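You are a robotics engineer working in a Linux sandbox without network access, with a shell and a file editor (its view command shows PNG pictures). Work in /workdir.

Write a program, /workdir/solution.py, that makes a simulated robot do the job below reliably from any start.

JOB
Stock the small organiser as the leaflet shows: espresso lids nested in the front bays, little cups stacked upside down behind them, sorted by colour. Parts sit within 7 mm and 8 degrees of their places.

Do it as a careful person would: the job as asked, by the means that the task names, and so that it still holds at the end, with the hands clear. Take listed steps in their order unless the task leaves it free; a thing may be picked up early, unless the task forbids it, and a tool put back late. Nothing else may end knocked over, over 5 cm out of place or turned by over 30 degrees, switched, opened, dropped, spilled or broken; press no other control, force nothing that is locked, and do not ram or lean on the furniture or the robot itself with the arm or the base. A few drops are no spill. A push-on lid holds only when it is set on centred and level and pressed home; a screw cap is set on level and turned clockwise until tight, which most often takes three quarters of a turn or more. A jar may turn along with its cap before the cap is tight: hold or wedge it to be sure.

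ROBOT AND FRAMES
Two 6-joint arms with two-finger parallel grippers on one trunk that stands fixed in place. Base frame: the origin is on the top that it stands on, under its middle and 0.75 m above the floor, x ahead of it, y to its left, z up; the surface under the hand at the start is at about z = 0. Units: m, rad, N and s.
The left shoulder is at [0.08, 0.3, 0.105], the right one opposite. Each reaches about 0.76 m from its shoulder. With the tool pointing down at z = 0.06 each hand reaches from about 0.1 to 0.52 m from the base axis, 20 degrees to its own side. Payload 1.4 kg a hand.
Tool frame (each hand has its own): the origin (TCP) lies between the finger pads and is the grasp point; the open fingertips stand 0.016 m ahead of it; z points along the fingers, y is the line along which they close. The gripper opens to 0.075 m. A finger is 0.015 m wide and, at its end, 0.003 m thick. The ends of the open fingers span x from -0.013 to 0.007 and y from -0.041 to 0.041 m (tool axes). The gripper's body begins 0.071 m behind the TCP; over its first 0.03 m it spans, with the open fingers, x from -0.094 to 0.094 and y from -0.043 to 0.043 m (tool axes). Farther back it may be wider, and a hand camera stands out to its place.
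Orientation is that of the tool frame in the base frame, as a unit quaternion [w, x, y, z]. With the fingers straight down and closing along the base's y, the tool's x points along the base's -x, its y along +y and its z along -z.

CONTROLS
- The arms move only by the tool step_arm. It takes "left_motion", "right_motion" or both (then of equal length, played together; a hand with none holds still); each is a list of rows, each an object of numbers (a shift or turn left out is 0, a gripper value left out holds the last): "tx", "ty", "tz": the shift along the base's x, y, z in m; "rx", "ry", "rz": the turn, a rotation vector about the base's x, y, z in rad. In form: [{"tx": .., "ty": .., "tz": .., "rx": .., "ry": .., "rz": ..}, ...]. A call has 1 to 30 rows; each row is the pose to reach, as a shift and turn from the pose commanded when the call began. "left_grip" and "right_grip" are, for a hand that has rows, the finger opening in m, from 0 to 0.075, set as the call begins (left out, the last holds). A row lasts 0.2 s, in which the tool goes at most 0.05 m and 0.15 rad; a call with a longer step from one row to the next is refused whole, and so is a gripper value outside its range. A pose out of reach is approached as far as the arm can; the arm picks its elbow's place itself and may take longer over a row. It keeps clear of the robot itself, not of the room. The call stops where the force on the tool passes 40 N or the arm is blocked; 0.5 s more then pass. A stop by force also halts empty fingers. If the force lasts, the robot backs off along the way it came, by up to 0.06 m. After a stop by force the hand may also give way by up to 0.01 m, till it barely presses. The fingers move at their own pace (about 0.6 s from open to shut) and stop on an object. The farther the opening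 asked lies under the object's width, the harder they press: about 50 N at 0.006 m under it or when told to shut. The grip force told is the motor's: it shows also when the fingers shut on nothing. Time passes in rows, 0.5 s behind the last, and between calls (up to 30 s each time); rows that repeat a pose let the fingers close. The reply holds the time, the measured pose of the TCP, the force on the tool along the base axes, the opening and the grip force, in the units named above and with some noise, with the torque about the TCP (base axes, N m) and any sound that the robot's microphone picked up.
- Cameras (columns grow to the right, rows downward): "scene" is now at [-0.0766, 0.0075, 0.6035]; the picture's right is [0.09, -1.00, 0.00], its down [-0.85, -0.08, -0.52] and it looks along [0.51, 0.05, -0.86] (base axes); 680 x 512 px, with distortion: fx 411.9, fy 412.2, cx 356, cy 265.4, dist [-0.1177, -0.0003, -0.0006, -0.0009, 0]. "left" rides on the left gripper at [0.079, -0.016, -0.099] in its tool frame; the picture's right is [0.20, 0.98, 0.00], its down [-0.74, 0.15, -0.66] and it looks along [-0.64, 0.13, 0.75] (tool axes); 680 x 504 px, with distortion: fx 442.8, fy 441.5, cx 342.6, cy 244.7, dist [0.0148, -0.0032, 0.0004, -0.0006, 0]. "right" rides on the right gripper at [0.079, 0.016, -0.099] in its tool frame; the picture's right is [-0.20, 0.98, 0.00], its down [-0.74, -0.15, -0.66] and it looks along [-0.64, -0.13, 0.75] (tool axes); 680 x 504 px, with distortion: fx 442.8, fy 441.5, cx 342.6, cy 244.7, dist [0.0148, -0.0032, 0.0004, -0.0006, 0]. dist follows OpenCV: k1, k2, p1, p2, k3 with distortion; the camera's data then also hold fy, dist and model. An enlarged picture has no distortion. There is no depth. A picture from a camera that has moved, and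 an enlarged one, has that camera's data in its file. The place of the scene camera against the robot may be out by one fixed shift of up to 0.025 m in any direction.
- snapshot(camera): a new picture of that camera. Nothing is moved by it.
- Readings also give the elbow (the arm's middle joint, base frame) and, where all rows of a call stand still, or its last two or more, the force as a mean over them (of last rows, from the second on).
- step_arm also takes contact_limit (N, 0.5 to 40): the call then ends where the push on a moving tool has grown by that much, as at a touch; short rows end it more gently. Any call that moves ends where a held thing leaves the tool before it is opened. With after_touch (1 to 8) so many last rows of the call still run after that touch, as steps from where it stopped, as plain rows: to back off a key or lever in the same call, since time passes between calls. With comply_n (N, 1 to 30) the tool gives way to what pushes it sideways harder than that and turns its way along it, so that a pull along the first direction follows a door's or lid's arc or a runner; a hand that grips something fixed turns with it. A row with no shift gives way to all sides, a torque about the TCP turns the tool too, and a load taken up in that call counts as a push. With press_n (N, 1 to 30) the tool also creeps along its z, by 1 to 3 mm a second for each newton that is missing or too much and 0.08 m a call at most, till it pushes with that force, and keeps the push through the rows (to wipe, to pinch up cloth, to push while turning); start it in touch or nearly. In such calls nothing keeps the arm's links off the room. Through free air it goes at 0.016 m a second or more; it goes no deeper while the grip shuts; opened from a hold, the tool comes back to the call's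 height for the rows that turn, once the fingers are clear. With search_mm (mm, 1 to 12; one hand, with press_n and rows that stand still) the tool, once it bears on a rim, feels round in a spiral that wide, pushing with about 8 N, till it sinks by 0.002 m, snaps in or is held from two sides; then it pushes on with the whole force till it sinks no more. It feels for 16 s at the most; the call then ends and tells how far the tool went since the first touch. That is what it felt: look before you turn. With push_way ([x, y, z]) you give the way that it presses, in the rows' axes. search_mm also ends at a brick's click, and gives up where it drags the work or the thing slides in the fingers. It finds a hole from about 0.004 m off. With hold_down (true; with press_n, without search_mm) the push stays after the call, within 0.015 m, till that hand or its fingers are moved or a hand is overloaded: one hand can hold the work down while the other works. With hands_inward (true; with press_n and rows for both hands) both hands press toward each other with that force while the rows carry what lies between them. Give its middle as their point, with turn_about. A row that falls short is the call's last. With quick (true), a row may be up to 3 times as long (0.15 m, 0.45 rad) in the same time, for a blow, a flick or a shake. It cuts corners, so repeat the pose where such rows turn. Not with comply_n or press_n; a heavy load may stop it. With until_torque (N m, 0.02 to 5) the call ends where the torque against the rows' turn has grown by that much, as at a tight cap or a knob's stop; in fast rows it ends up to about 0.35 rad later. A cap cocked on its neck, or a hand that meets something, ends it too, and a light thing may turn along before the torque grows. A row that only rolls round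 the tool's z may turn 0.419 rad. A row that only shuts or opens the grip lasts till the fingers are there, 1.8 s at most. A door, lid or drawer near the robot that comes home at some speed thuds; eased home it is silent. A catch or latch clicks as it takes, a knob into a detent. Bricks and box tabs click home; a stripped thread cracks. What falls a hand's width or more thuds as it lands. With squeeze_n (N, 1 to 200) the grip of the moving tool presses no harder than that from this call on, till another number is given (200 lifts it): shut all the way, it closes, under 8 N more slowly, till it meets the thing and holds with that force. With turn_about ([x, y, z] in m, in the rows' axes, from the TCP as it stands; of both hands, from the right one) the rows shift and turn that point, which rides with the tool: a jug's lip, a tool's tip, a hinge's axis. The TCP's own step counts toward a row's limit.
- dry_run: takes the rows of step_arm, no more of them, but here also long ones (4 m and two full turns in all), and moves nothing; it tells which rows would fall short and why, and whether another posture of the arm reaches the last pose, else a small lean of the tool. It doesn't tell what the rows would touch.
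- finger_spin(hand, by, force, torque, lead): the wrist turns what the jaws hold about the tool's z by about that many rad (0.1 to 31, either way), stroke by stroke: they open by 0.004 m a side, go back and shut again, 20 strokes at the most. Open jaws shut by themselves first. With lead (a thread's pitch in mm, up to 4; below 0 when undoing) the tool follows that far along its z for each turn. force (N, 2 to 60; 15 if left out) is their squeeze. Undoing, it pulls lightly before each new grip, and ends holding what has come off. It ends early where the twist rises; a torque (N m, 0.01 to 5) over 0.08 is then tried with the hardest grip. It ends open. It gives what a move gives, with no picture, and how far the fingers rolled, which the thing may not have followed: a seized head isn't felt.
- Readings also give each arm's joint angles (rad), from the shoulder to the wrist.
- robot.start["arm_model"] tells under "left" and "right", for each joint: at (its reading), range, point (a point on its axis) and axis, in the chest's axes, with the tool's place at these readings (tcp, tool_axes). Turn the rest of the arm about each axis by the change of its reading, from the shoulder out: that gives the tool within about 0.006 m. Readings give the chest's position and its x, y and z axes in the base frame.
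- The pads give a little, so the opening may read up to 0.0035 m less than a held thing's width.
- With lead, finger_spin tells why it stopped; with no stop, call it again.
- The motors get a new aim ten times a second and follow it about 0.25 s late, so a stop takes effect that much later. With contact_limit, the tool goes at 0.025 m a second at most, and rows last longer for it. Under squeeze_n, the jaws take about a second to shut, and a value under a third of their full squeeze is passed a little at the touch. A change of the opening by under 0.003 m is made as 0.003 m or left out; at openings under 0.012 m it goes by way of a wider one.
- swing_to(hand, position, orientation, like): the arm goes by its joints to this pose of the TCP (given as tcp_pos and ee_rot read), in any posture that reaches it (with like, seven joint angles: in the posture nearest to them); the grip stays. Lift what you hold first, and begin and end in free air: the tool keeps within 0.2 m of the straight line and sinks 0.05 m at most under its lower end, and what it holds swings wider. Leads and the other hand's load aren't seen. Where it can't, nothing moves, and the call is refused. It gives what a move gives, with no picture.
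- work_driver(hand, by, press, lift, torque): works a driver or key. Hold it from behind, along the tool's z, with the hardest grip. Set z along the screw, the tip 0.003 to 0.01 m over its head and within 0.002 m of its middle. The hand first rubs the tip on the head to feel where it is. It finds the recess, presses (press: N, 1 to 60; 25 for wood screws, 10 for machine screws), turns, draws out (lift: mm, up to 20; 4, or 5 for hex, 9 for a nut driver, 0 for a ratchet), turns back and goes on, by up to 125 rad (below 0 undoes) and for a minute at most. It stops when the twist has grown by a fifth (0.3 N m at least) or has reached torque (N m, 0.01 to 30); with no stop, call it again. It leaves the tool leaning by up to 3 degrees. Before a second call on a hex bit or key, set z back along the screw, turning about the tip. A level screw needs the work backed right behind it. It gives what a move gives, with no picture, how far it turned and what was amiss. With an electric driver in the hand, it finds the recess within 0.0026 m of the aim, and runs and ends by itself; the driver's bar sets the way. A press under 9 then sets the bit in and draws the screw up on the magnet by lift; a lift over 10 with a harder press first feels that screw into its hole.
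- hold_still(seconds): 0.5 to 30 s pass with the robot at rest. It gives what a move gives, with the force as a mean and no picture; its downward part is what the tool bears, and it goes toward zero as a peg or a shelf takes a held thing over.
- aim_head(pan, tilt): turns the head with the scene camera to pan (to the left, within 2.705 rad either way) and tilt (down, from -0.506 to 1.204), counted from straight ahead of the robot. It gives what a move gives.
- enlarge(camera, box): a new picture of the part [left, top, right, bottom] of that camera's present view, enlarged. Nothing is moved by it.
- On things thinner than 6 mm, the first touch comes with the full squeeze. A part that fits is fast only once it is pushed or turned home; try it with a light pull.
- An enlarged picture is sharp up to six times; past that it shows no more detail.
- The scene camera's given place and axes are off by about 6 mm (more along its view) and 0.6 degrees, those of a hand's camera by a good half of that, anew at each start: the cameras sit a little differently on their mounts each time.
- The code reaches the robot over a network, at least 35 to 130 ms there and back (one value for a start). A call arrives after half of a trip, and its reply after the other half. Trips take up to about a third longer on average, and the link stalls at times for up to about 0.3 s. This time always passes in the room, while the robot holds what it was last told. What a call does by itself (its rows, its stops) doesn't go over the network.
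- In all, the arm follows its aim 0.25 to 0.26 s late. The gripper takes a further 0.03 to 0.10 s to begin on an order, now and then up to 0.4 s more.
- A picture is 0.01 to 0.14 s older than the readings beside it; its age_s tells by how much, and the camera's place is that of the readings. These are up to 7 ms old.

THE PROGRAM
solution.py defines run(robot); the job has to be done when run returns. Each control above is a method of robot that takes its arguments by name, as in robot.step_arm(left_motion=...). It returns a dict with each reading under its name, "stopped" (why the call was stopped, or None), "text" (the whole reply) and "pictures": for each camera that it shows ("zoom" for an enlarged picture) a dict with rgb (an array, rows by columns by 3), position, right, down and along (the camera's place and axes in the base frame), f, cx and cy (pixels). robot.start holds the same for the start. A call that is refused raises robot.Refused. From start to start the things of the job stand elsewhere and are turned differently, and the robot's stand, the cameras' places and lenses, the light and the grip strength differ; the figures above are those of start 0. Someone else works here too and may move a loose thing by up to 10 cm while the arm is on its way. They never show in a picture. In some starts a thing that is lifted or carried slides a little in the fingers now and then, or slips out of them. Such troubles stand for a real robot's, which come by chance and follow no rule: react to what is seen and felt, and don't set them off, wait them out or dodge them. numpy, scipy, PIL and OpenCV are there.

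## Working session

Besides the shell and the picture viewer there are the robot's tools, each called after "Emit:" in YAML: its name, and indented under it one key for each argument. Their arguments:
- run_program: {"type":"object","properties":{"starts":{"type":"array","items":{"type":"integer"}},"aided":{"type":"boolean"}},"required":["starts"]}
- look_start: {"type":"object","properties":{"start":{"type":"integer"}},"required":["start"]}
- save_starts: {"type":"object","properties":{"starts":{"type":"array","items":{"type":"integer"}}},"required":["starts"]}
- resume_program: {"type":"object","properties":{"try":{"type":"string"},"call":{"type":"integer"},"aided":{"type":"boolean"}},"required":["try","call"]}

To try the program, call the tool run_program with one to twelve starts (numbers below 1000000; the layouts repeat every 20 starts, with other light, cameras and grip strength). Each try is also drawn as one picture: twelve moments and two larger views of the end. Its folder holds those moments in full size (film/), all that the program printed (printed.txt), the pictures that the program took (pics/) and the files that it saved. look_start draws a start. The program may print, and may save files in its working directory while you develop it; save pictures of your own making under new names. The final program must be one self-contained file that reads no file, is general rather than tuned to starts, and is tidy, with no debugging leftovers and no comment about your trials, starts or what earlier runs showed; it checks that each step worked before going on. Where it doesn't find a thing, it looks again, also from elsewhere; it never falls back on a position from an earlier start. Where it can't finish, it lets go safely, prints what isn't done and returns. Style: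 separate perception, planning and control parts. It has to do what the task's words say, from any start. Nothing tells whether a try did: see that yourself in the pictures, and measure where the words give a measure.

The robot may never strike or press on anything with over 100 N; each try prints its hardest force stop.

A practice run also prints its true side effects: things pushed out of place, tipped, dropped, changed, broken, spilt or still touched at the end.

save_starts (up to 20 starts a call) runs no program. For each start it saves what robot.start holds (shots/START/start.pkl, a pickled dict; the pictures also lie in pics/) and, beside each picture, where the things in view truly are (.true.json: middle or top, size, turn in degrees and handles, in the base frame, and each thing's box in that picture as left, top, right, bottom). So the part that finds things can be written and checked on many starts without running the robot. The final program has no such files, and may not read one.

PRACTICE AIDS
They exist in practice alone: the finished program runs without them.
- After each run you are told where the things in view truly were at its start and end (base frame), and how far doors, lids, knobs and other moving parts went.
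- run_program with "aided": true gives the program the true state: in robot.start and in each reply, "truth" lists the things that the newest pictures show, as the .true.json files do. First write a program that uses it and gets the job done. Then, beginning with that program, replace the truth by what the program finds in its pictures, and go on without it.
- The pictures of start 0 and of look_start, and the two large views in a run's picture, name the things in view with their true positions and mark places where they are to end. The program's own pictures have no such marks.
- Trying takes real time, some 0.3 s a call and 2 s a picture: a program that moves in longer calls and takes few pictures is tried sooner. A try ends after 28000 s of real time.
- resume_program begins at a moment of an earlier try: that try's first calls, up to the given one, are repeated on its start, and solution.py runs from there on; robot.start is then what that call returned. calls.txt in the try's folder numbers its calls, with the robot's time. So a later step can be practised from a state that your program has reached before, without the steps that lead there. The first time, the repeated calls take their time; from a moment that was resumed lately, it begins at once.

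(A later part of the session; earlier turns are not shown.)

View /workdir/v/a.png

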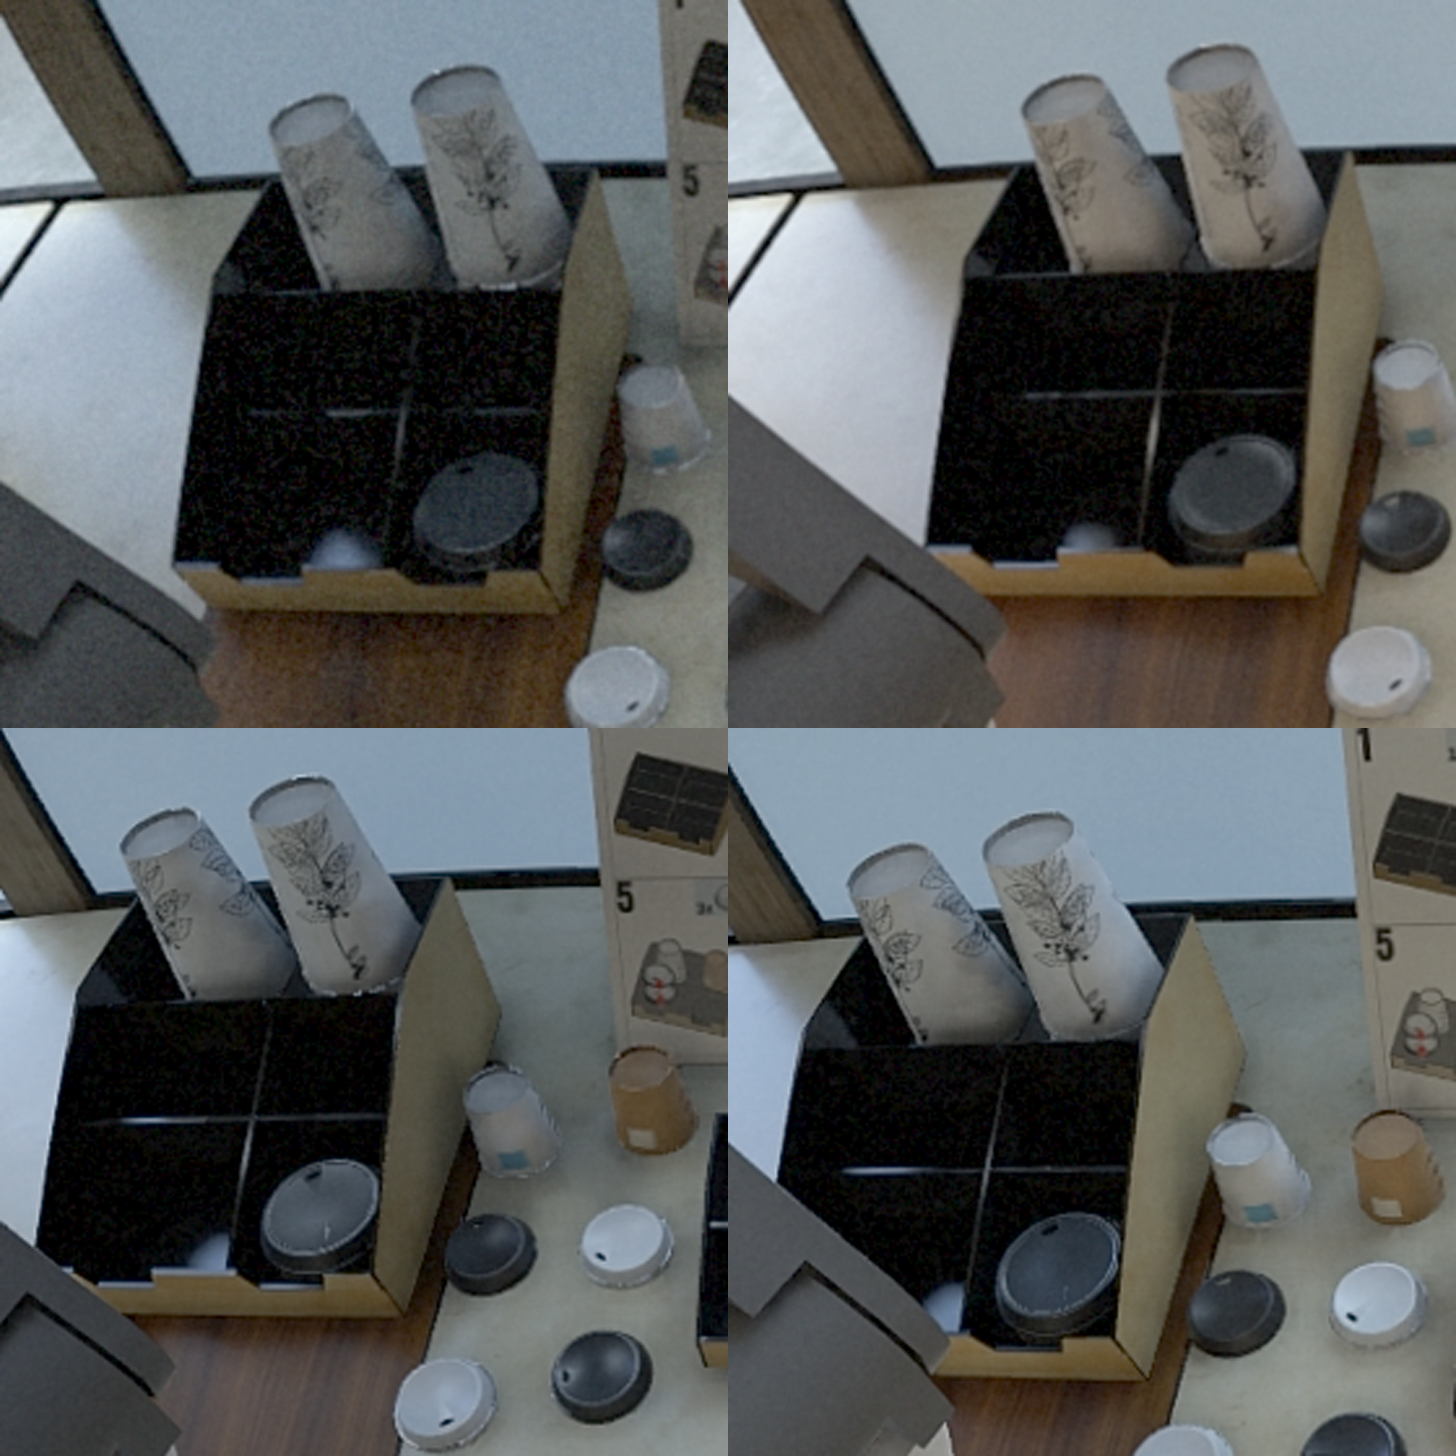

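```bash
cd /workdir; ls; wc -l src/*; cat build.sh; cat src/a_base.py src/b_shapes.py
```

```text
__pycache__
build.sh
dev.py
dump.py
e.py
ed.py
explib.py
fingerposes.pkl
geo1.py
geo2.py
geo3.py
geo4.py
kin.py
mont.py
pics
pv.py
rec.py
runs
shots
solution.py
src
start0
t1.py
t10.py
t11.py
t12.py
t13.py
t14.py
t2.py
t3.py
t4.py
t5.py
t6.py
t7.py
t8.py
t9.py
v
   86 src/a_base.py
  210 src/b_shapes.py
  175 src/c_edges.py
  108 src/d_parts.py
  237 src/e_survey.py
  119 src/f_arm_model.py
  269 src/g_planner.py
  165 src/h_control.py
  233 src/i_job.py
 1602 total
#!/bin/bash
# dev build (default) or final build
cd /workdir
if [ "$1" = final ]; then cat src/*.py | grep -v '#DEV$' | sed -e :a -e '/^\n*$/{$d;N;ba' -e '}' > solution.py; else cat src/*.py rec.py $2 > solution.py; fi
python -m py_compile solution.py && wc -l solution.py
"""Stocks the small organiser with espresso cups and lids as its leaflet shows.

Perception fits the outlines of known shapes to the edges in the pictures.
Planning chooses the hand, the grasp and the way for each part.
Control moves the arms, and the job at the end of the file ties the three together.
"""
import itertools
from dataclasses import dataclass

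import cv2
import numpy as np
from scipy import ndimage
from scipy.spatial.transform import Rotation

MM = 0.001
DEG = np.pi / 180
UP = np.array([0.0, 0.0, 1.0])
HANDS = ("left", "right")


# =============================================================================
# Poses (4 x 4 matrices)
# =============================================================================

def make_pose(position=(0, 0, 0), rotation=None):
    pose = np.eye(4)
    pose[:3, 3] = position
    if rotation is not None:
        pose[:3, :3] = rotation
    return pose


def turn(vector):
    return cv2.Rodrigues(np.asarray(vector, float))[0]


def turn_vector(rotation):
    return Rotation.from_matrix(rotation).as_rotvec()


def upright(position, yaw=0.0):
    return make_pose(position, turn(yaw * UP))


def inverse(pose):
    return make_pose(-pose[:3, :3].T @ pose[:3, 3], pose[:3, :3].T)


def apply(pose, points):
    """Points carried by a pose; with a stack of poses, one result for each."""
    points = np.asarray(points, float)
    if pose.ndim == 3 and points.ndim == 2:
        return points @ pose[:, :3, :3].transpose(0, 2, 1) + pose[:, None, :3, 3]
    return points @ np.swapaxes(pose[..., :3, :3], -1, -2) + pose[..., :3, 3]


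def moved(pose, step):
    """The pose shifted by step[:3] and turned about its own origin by step[3:]."""
    return make_pose(pose[:3, 3] + step[:3], turn(step[3:]) @ pose[:3, :3])


def shifted(pose, shift):
    return make_pose(pose[:3, 3] + shift, pose[:3, :3])


def difference(goal, pose):
    """The step that moves pose to goal."""
    return np.r_[goal[:3, 3] - pose[:3, 3], turn_vector(goal[:3, :3] @ pose[:3, :3].T)]


def yaw_of(pose):
    return np.arctan2(pose[1, 0] - pose[0, 1], pose[0, 0] + pose[1, 1])


def angle_between(a, b):
    return np.arctan2(np.linalg.norm(np.cross(a, b)), np.dot(a, b))


def wrap(angle, period=2 * np.pi):
    return (angle + period / 2) % period - period / 2


def ring(radius, height, angles):
    return np.c_[radius * np.cos(angles), radius * np.sin(angles), np.full(len(angles), height)]


# =============================================================================
# Shapes of the things (each has its origin in the middle of its foot)
# =============================================================================

def sample_lines(lines, pitch):
    """Evenly spaced points on straight lines, with the lines' directions."""
    points, tangents = [], []
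    for a, b in lines:
        a, b = np.asarray(a, float), np.asarray(b, float)
        length = np.linalg.norm(b - a)
        count = max(int(length / pitch), 1)
        points.append(a + np.outer((np.arange(count) + 0.5) / count, b - a))
        tangents.append(np.tile((b - a) / length, (count, 1)))
    return np.vstack(points), np.vstack(tangents)


@dataclass(frozen=True)
class RoundShape:
    """A thing like a cut cone that stands on a short, slightly wider rim."""
    name: str
    radius: float        # of the rim
    rim_height: float
    cone_radius: float   # of the cone where it leaves the rim
    top_radius: float
    height: float
    face_radius: float   # of the crease that runs round the top face
    pitch: float         # from one to the next in a stack
    period: float        # the turn after which it looks the same again

    def outline(self, eye):
        """The edges to be seen from eye: points and their directions."""
        facing, distance = np.arctan2(eye[1], eye[0]), np.hypot(eye[0], eye[1]) + 1e-9
        slope = (self.cone_radius - self.top_radius) / (self.height - self.rim_height)
        flank = np.arccos(np.clip((self.top_radius - slope * (eye[2] - self.height)) / distance, -1, 1))
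        skirt = np.arccos(np.clip(self.radius / distance, -1, 1))
        angles = wrap(np.linspace(0, 2 * np.pi, 96, endpoint=False) + 0.01)
        side = np.abs(angles)
        arcs = [(self.radius, 0.0, angles[side < skirt]),
                (self.radius, self.rim_height, angles[(side > skirt) & (side < flank)]),
                (self.top_radius, self.height, angles[side > flank]),
                (self.face_radius, self.height, angles[side < flank][::2])]
        points = [ring(r, z, facing + a) for r, z, a in arcs]
        tangents = [ring(1, 0, facing + a + np.pi / 2) for _, _, a in arcs]
        if flank < 0.9 * np.pi:
            ends = np.array([facing - flank, facing + flank])
            lines = zip(ring(self.cone_radius, self.rim_height, ends), ring(self.top_radius, self.height, ends))
            flanks = sample_lines(lines, 2.5 * MM)
            points.append(flanks[0])
            tangents.append(flanks[1])
        return np.vstack(points), np.vstack(tangents)

    def hull(self):
        angles = np.linspace(0, 2 * np.pi, 24, endpoint=False)
        return np.vstack([ring(self.radius, 0, angles), ring(self.radius, self.rim_height, angles),
                          ring(self.top_radius, self.height, angles)])


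@dataclass(frozen=True)
class SqueezedShape:
    """A round shape that a grip has put out of shape by the matrix warp."""
    whole: RoundShape
    warp: np.ndarray

    def outline(self, eye):
        points, tangents = self.whole.outline(np.linalg.solve(self.warp, eye))
        return points @ self.warp.T, tangents @ self.warp.T


@dataclass(frozen=True)
class CrownShape:
    """What shows of a round shape that stands in a bay."""
    whole: RoundShape

    def outline(self, eye):
        points, tangents = self.whole.outline(eye)
        upper = points[:, 2] > 0.5 * self.whole.height
        return points[upper], tangents[upper]


@dataclass(frozen=True)
class OrganiserShape:
    """The organiser: x runs from its low front to its high back, y to the left."""
    half_depth: float = 78.3 * MM
    half_width: float = 100.5 * MM
    foot: float = 2.5 * MM
    front_height: float = 35.1 * MM
    height: float = 66.1 * MM
    knee: float = 19.7 * MM
    notch_height: float = 18.9 * MM
    notch_from: float = 28.1 * MM
    notch_to: float = 71.8 * MM
    wall: float = 3.0 * MM
    cross_height: float = 48.0 * MM    # of the wall between the front and the back bays
    middle_drop: float = 3.0 * MM      # of the wall between the left and the right bays, below the sides

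    def outline(self, eye):
        a, b, low, high = self.half_depth, self.half_width, self.front_height, self.height
        inner = b - self.wall
        lines = [((x, -inner, high), (x, inner, high)) for x in (a, a - self.wall)]
        front = [(0, low), (self.notch_from, low), (self.notch_from, self.notch_height),
                 (self.notch_to, self.notch_height), (self.notch_to, low), (inner, low)]
        for s in (-1, 1):
            edges = [[(-a, s * y, z) for y, z in front]]
            edges += [[(-a, s * y, low), (self.knee, s * y, high), (a, s * y, high)] for y in (b, inner)]
            half = s * self.wall / 2
            edges += [[(x, half, z - self.middle_drop) for x, z in ((-a, low), (self.knee, high), (a, high))],
                      [(half, y, self.cross_height) for y in (-inner, inner)]]
            for edge in edges:
                lines += zip(edge, edge[1:])
            if s * eye[1] > b + 0.02:
                lines.append(((-a, s * b, self.foot), (a, s * b, self.foot)))
            if s * eye[1] > b or eye[0] > a:
                lines.append(((a, s * b, self.foot), (a, s * b, high)))
            if eye[0] < -a:
                lines += [((-a, s * y, self.foot), (-a, s * y, low)) for y in (b, inner)]
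        if eye[0] < -a - 0.02:
            lines.append(((-a, -b, self.foot), (-a, b, self.foot)))
        return sample_lines(lines, 3 * MM)

    def hull(self):
        a, b = self.half_depth, self.half_width
        side = [(-a, 0), (a, 0), (a, self.height), (self.knee, self.height), (-a, self.front_height)]
        return np.array([(x, y, z) for x, z in side for y in (-b, b)])


@dataclass(frozen=True)
class BoardShape:
    """The board with the leaflet on it, which leans back along x."""
    half_width: float = 211 * MM
    length: float = 305 * MM
    lean: float = 30 * DEG
    plan_view: tuple = (-194 * MM, -53 * MM, 4 * MM, 119 * MM)    # the leaflet's dark square

    def _corners(self, right, left, low, high):
        return np.array([(up * np.sin(self.lean), y, up * np.cos(self.lean))
                         for y, up in ((right, low), (left, low), (left, high), (right, high))])

    def outline(self, eye):
        frames = self.hull(), self._corners(*self.plan_view)
        return sample_lines([line for frame in frames for line in zip(frame, np.roll(frame, 1, 0))], 7 * MM)

    def hull(self):
        return self._corners(-self.half_width, self.half_width, 0, self.length)


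@dataclass(frozen=True)
class FingersShape:
    """The two fingers in the tool frame, at an opening of gap."""
    gap: float

    # One finger's outline as its hand camera sees it (mm; y counts outward from the pad).
    EDGES = (((6.2, 2.5, 13.5), (6.4, 7.0, -13.0)), ((6.4, 7.0, -13.0), (6.7, 12.3, -26.2)),
             ((-6.0, 0, 15.1), (-23.0, 0, -5.0)), ((-23.0, 0, -5.0), (-34.7, 0, -30.0)),
             ((5.0, 0, 15.3), (-6.0, 0, 15.1)), ((5.0, 0, 15.3), (5.0, 1.2, 15.3)))
    # Two convex pieces that hold the finger.
    PIECES = (((7, 0, 16), (7, 2.6, 16), (-6, 0, 16), (-6, 2.6, 16), (7, 7, -13), (7, 0, -13), (-23, 0, -5),
               (-27, 0, -13), (-20, 7, -13)),
              ((7, 7, -13), (7, 0, -13), (-27, 0, -13), (-20, 7, -13), (8, 0, -60), (8, 25, -60),
               (-48, 0, -60), (-48, 25, -60), (-35, 0, -30)))

    def _both(self, points):
        points = np.array(points) * MM + (0, self.gap / 2, 0)
        return [points, points * (1, -1, 1)]

    def outline(self, eye):
        return sample_lines(np.vstack(self._both(self.EDGES)), 2 * MM)

    def hulls(self):
        rail = np.array(list(itertools.product((22, -50), (-75, 75), (-68, -90)))) * MM
        return [hull for piece in self.PIECES for hull in self._both(piece)] + [rail]


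LID = RoundShape("lid", 32.5 * MM, 4.0 * MM, 31.3 * MM, 27.2 * MM, 14.8 * MM, 26.0 * MM, 5.5 * MM, 2 * np.pi)
CUP = RoundShape("cup", 30.9 * MM, 2.2 * MM, 30.4 * MM, 22.5 * MM, 62.0 * MM, 22.1 * MM, 12.0 * MM, np.pi)
ORGANISER = OrganiserShape()
BOARD = BoardShape()


# The marks by which a part's turn is told: the lid's sip hole, and the cup's print
# (degrees round the axis and mm above the rim; it repeats after half a turn).
SIP_HOLE_AT = 19.8 * MM
CUP_PATCH = (127, 8, 165, 24)
CUP_SPRIG = (((78, 49), (99, 42), (82, 44)), ((47, 36), (70, 43), (64, 37)), ((73, 36), (98, 28), (80, 29)),
             ((47, 22), (69, 29), (63, 23)), ((72, 22), (97, 14), (79, 15)), ((47, 8), (70, 16), (64, 9)),
             ((73, 55), (77, 45), (77, 39), (66, 10), (77, 39), (77, 45)))


@dataclass(frozen=True)
class Bay:
    """One step of the leaflet: so many parts of one shape and colour, stacked at a place in the organiser."""
    shape: RoundShape
    colour: str
    count: int
    floor: tuple    # its middle

    def seat(self, level):
        return make_pose(self.floor + level * self.shape.pitch * UP)

    def own(self, parts):
        return [part for part in parts if part.shape is self.shape and part.colour == self.colour]

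    def __str__(self):
        return f"{self.colour} {self.shape.name}s"


BAY_HALF_SIZE = np.array([36.8, 48.0]) * MM
LEAFLET = (Bay(CUP, "white", 2, (38.3 * MM, 49.5 * MM, 28 * MM)), Bay(CUP, "brown", 2, (38.3 * MM, -49.5 * MM, 28 * MM)),
           Bay(LID, "black", 4, (-38.3 * MM, -49.5 * MM, 6 * MM)), Bay(LID, "white", 3, (-38.3 * MM, 49.5 * MM, 6 * MM)))
```

```bash
cd /workdir; cat src/c_edges.py src/d_parts.py
```

```text
# =============================================================================
# Perception: pictures, and outlines fitted to their edges
# =============================================================================

class View:
    """A picture with its lens and the pose of its camera."""

    def __init__(self, picture, pose=None):
        self.rgb = np.asarray(picture["rgb"], np.float32)
        self.height, self.width = self.rgb.shape[:2]
        self.focal = np.array([picture["f"], picture.get("fy", picture["f"])])
        self.centre = np.array([picture["cx"], picture["cy"]])
        self.bend = picture["dist"][0] if "dist" in picture else 0.0
        if pose is None:
            axes = np.c_[picture["right"], picture["down"], picture["along"]]
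            pose = make_pose(picture["position"], Rotation.from_matrix(axes).as_matrix())
        self.pose = pose
        self.smooth = cv2.GaussianBlur(self.rgb, (0, 0), 1.0)
        self.open = np.zeros((self.height, self.width), np.uint8)
        self.open[3:-3, 3:-3] = 1
        self._edge_maps = {}

    @property
    def eye(self):
        return self.pose[:3, 3]

    def project(self, points):
        local = (np.asarray(points) - self.eye) @ self.pose[:3, :3]
        flat = local[..., :2] / np.maximum(local[..., 2:], 0.005)
        square = np.minimum((flat ** 2).sum(-1, keepdims=True), 2.0)
        return flat * (1 + self.bend * square) * self.focal + self.centre

    def pixel_size(self, point):
        """Metres to a pixel at this point."""
        return max((point - self.eye) @ self.pose[:3, 2], 0.03) / self.focal[0]

    def silhouette(self, points, margin):
        """A mask of the pixels behind the convex hull of these points."""
        hull = cv2.convexHull(np.clip(self.project(points), -5000, 5000).astype(np.int32))
        mask = cv2.fillConvexPoly(np.zeros_like(self.open), hull, 1)
        return cv2.polylines(mask, [hull], True, 1, 2 * margin) > 0

    def cover(self, points, margin=4):
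        self.open[self.silhouette(points, margin)] = 0

    def shows(self, pixels):
        u = np.clip(np.rint(pixels[..., 0]), 0, self.width - 1).astype(int)
        v = np.clip(np.rint(pixels[..., 1]), 0, self.height - 1).astype(int)
        return self.open[v, u] > 0

    def read(self, pixels, image=None):
        """Interpolates the image at a grid (rows x columns x 2) of pixels."""
        image = self.smooth if image is None else image
        return cv2.remap(image, pixels.astype(np.float32), None, cv2.INTER_LINEAR,
                         borderMode=cv2.BORDER_REPLICATE)

    def edge_map(self, blur):
        """Edge strength and doubled edge angle as a vector in each pixel, widened by blur."""
        if blur not in self._edge_maps:
            gx = cv2.Sobel(self.smooth, cv2.CV_32F, 1, 0, scale=1 / 8)
            gy = cv2.Sobel(self.smooth, cv2.CV_32F, 0, 1, scale=1 / 8)
            xx, yy, xy = (gx * gx).mean(2), (gy * gy).mean(2), (gx * gy).mean(2)
            field = np.dstack([xx - yy, 2 * xy]) / (xx + yy + 3.0 ** 2)[..., None]
            self._edge_maps[blur] = cv2.GaussianBlur(field * self.open[..., None], (0, 0), blur)
        return self._edge_maps[blur]


def outline_in(view, shape, pose):
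    """The shape's outline as this view would show it: points, their pixels and pixel normals."""
    points, tangents = shape.outline(apply(inverse(pose), view.eye))
    points, tangents = apply(pose, points), tangents @ pose[:3, :3].T
    pixels = view.project(points)
    along = view.project(points + 1e-4 * tangents) - pixels
    along /= np.linalg.norm(along, axis=1, keepdims=True) + 1e-12
    return points, pixels, np.c_[along[:, 1], -along[:, 0]]


def edges_across(view, pixels, normals, reach):
    """The edges met along each normal within reach pixels: their offsets and strengths (0 to 1)."""
    steps = np.arange(-reach - 2, reach + 3)
    tangents = np.c_[-normals[:, 1], normals[:, 0]]
    line = pixels[:, None] + steps[None, :, None] * normals[:, None]
    sides = [view.read(line + s * tangents[:, None]) for s in (-3, -1, 1, 3)]
    profile = sum(sides) / 4
    slope = np.sqrt(((profile[:, 2:] - profile[:, :-2]) ** 2).mean(2)) / 2
    lengthwise = np.sqrt(((sides[3] - sides[0]) ** 2).mean(2))[:, 2:-2] / 6
    before, middle, after = slope[:, :-2], slope[:, 1:-1], slope[:, 2:]
    peak = (middle > before) & (middle >= after) & view.shows(line[:, 2:-2])
    offsets = steps[2:-2] + np.where(peak, 0.5 * (before - after) / np.minimum(
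        before - 2 * middle + after, -1e-6), 0)
    strength = middle ** 2 / (middle ** 2 + 2.0 ** 2 + 4 * lengthwise ** 2)
    return offsets, strength * peak


@dataclass
class Fit:
    pose: np.ndarray
    support: float      # how well edges back the part of the outline that is in view, 0 to 1
    seen: float         # the share of the outline that is in view
    spread: np.ndarray  # covariance of the pose

    @property
    def merit(self):
        return self.support * self.seen ** 0.5


def belief(shift, tilt, yaw=None, height=None):
    """The covariance of a pose, from its standard deviations."""
    yaw = tilt if yaw is None else yaw
    height = shift if height is None else height
    return np.diag(np.array([shift, shift, height, tilt, tilt, yaw]) ** 2)


def fit_outline(view, shape, pose, spread, start=None, widths=(5, 3, 2, 1.3, 1.0, 0.8)):
    """Draws the outline onto the nearest edges, from a prior pose with the given covariance."""
    prior, pose = pose, pose if start is None else start
    stiffness = np.linalg.inv(spread)
    for width in widths:
        points, pixels, normals = outline_in(view, shape, pose)
        shown = view.shows(pixels)
        if shown.sum() < 12:
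            return Fit(prior, 0.0, 0.0, spread)
        points, pixels, normals = points[shown], pixels[shown], normals[shown]
        offsets, strength = edges_across(view, pixels, normals, int(3 * width) + 1)
        push = np.stack([((view.project(points + 1e-4 * axis) - pixels) * normals).sum(1) / 1e-4
                         for axis in np.eye(3)], 1)
        jacobian = np.c_[push, np.cross(points - pose[:3, 3], push)]
        step, to_prior = np.zeros(6), difference(prior, pose)
        for _ in range(5):
            nearness = strength * np.exp(-0.5 * ((offsets - (jacobian @ step)[:, None]) / width) ** 2)
            total = nearness.sum(1) + 1e-9
            weight = total / (total + 0.2) / (2 * width) ** 2
            aim = (nearness * offsets).sum(1) / total
            information = jacobian.T @ (jacobian * weight[:, None]) + stiffness
            step = np.linalg.solve(information, jacobian.T @ (weight * aim) + stiffness @ to_prior)
        pose = moved(pose, step)
    nearness = strength * np.exp(-0.5 * ((offsets - (jacobian @ step)[:, None]) / 1.2) ** 2)
    return Fit(pose, float(nearness.max(1).mean()), float(shown.mean()), np.linalg.inv(information))


def score_shifts(view, shape, pose, shifts, blur, count=90):
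    """How well the picture's edges follow the outline at each of many shifts of the pose."""
    points, _, normals = outline_in(view, shape, pose)
    chosen = np.linspace(0, len(points) - 1, min(count, len(points))).astype(int)
    points, normals = points[chosen], normals[chosen]
    doubled = np.c_[normals[:, 0] ** 2 - normals[:, 1] ** 2, 2 * normals[:, 0] * normals[:, 1]]
    pixels = view.project(points[None] + shifts[:, None])
    agreement = (view.read(pixels, view.edge_map(blur)) * doubled).sum(2)
    shown = view.shows(pixels)
    return (agreement * shown).sum(1) / np.sqrt(len(points) * np.maximum(shown.sum(1), 1))


def search_outline(view, shape, pose, spread, reach, depth=0.0, yaws=(0.0,), tries=4):
    """The best fit within reach across the line of sight and within depth along it."""
    sight = pose[:3, 3] - view.eye
    sight /= np.linalg.norm(sight)
    across = np.cross(sight, view.pose[:3, 0])
    across /= np.linalg.norm(across)
    pitch = max(4 * view.pixel_size(pose[:3, 3]), reach / 20)
    flat = pitch * np.arange(-int(reach / pitch), int(reach / pitch) + 1)
    deep = np.linspace(-depth, depth, 2 * int(np.ceil(depth / 0.008)) + 1)
    grid = np.stack(np.meshgrid(flat, flat, deep, indexing="ij"), -1)
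    shifts = grid @ np.array([across, np.cross(sight, across), sight])
    starts = []
    for yaw in yaws:
        turned = pose @ upright((0, 0, 0), yaw)
        scores = score_shifts(view, shape, turned, shifts.reshape(-1, 3), 3).reshape(grid.shape[:3])
        peaks = scores >= ndimage.maximum_filter(scores, (3, 3, 1))
        starts += [(s, turned, shift) for s, shift in zip(scores[peaks], shifts[peaks])]
    starts.sort(key=lambda start: -start[0])
    fits = [fit_outline(view, shape, pose, spread, shifted(turned, shift))
            for _, turned, shift in starts[:tries]]
    return max(fits, key=lambda fit: fit.merit)


# =============================================================================
# Perception: colours and marks of the parts
# =============================================================================

def colours_at(view, pose, points, normals=None):
    """The colours at a grid of points of a thing, and where the view really shows them."""
    points = apply(pose, points)
    pixels = view.project(points)
    shown = view.shows(pixels)
    if normals is not None:
        sight = view.eye - points
        facing = (sight * (normals @ pose[:3, :3].T)).sum(-1) / np.linalg.norm(sight, axis=-1)
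        shown &= facing > 0.25
    return view.read(pixels, view.rgb), shown


def cone_grid(shape, angles, heights):
    """Points and normals on the slanted wall, a row for each height."""
    radii = np.interp(heights, (shape.rim_height, shape.height), (shape.cone_radius, shape.top_radius))
    slope = (shape.cone_radius - shape.top_radius) / (shape.height - shape.rim_height)
    points = np.array([ring(r, z, angles) for r, z in zip(radii, heights)])
    return points, np.broadcast_to(ring(1, slope, angles) / np.hypot(1, slope), points.shape)


def colour_of(view, shape, pose):
    """'white', 'black' or 'brown', judged against the table round the part."""
    angles = np.linspace(0, 2 * np.pi, 48, endpoint=False)
    wall = cone_grid(shape, angles, shape.height * np.linspace(0.45, 0.85, 5))
    own, own_shown = colours_at(view, pose, *wall)
    around, around_shown = colours_at(view, pose, np.array([ring(r, 0, angles) for r in (0.042, 0.048, 0.054)]))
    if own_shown.sum() < 10 or around_shown.sum() < 10:
        return None
    own, around = np.median(own[own_shown], 0) + 3, around[around_shown] + 3
    table = np.median(around[around.sum(1) >= np.percentile(around.sum(1), 60)], 0)
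    relative = own / table
    if shape is CUP:
        return "brown" if relative[0] > 1.6 * relative[2] else "white" if relative.mean() > 0.28 else None
    return "white" if relative.mean() > 0.36 else "black"


def peak_of(scores, period):
    """The angle of the best of evenly spaced scores, its score, and the best score well away from it."""
    best, count = int(np.argmax(scores)), len(scores)
    apart = np.abs(wrap((np.arange(count) - best) * period / count, period)) > 25 * DEG
    return best * period / count, scores[best], scores[apart].max()


def sip_hole_turn(view, pose):
    """The turn about a lid's axis that brings its sip hole onto its -x axis, or None."""
    angles = np.arange(360) * DEG
    radii = np.arange(15.0, 24.1, 0.5) * MM
    colours, shown = colours_at(view, pose, np.array([ring(r, LID.height, angles + np.pi) for r in radii]))
    level = np.log(colours.mean(2) + 12)
    sideways = np.abs(wrap(angles))[None] * SIP_HOLE_AT
    scores = []
    for centre in SIP_HOLE_AT + np.array([-0.8, 0, 0.8]) * MM:
        size = np.hypot(sideways / (4.4 * MM), (radii[:, None] - centre) / (2.2 * MM))
        border = (size > 1.2) & (size < 1.9)
        pieces = [size < 0.85, border & (radii[:, None] < centre - 1.5 * MM),
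                  border & (wrap(angles)[None] * SIP_HOLE_AT > 4 * MM),
                  border & (wrap(angles)[None] * SIP_HOLE_AT < -4 * MM)]
        hole, *beside = [slide(level, piece) / piece.sum() for piece in pieces]
        hidden = slide(~shown, size < 1.3) > 0.5
        scores.append(np.where(hidden, 0, np.mean(beside, 0) + np.min(beside, 0) - 2 * hole) / 2)
    angle, best, rival = peak_of(np.max(scores, 0), 2 * np.pi)
    return angle if best > 0.12 and best > 1.6 * rival else None


def slide(values, pattern):
    """The sum of values under a pattern, for each circular shift of the pattern along the rows."""
    spectrum = np.fft.rfft(values.astype(float), axis=1) * np.fft.rfft(pattern.astype(float), axis=1).conj()
    return np.fft.irfft(spectrum.sum(0), values.shape[1])


def print_turn(view, pose, colour):
    """The turn about a cup's axis that brings its print where the leaflet has it, or None."""
    heights = np.arange(4.0, 58.0) * MM
    colours, shown = colours_at(view, pose, *cone_grid(CUP, np.arange(360) * DEG, heights))
    level = np.log(colours + 8)
    patch, sprig = np.zeros((2, len(heights), 360), np.uint8)
    for half in (0, 180):
        cv2.rectangle(patch, (CUP_PATCH[0] + half, CUP_PATCH[1] - 4), (CUP_PATCH[2] + half, CUP_PATCH[3] - 4), 1, -1)
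        for leaf in CUP_SPRIG:
            cv2.fillPoly(sprig, [np.array(leaf) + (half, -4)], 1)

    def detail(image):
        weight = shown.astype(float)
        near, far = (ndimage.gaussian_filter(image * weight, s, mode=("nearest", "wrap")) / np.maximum(
            ndimage.gaussian_filter(weight, s, mode=("nearest", "wrap")), 1e-3) for s in ((0.7, 1.2), (5, 8)))
        return (near - far) * weight

    scores, power, energy = 0, 0, 0
    for image, pattern in ((level[..., 2] - level[..., 0], patch * (0.8 if colour == "white" else 0.6)),
                           (-level.mean(2), sprig * (1.0 if colour == "white" else 0.6))):
        near, far = (ndimage.gaussian_filter(pattern, s, mode=("nearest", "wrap")) for s in ((0.7, 1.2), (5, 8)))
        seen = detail(image)
        scores, power = scores + slide(seen, near - far), power + slide(shown, (near - far) ** 2)
        energy += (seen ** 2).sum()
    angle, best, rival = peak_of((scores / np.sqrt((power + 5) * (energy + 1e-6)))[:180], np.pi)
    return angle if best > 0.15 and best > 2 * rival else None


def mark_turn(view, shape, pose, colour):
    """The turn about the part's axis that makes yaw 0 the leaflet's; None if its mark can't be seen."""
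    angle = sip_hole_turn(view, pose) if shape is LID else print_turn(view, pose, colour)
    return None if angle is None else wrap(angle, shape.period)
```

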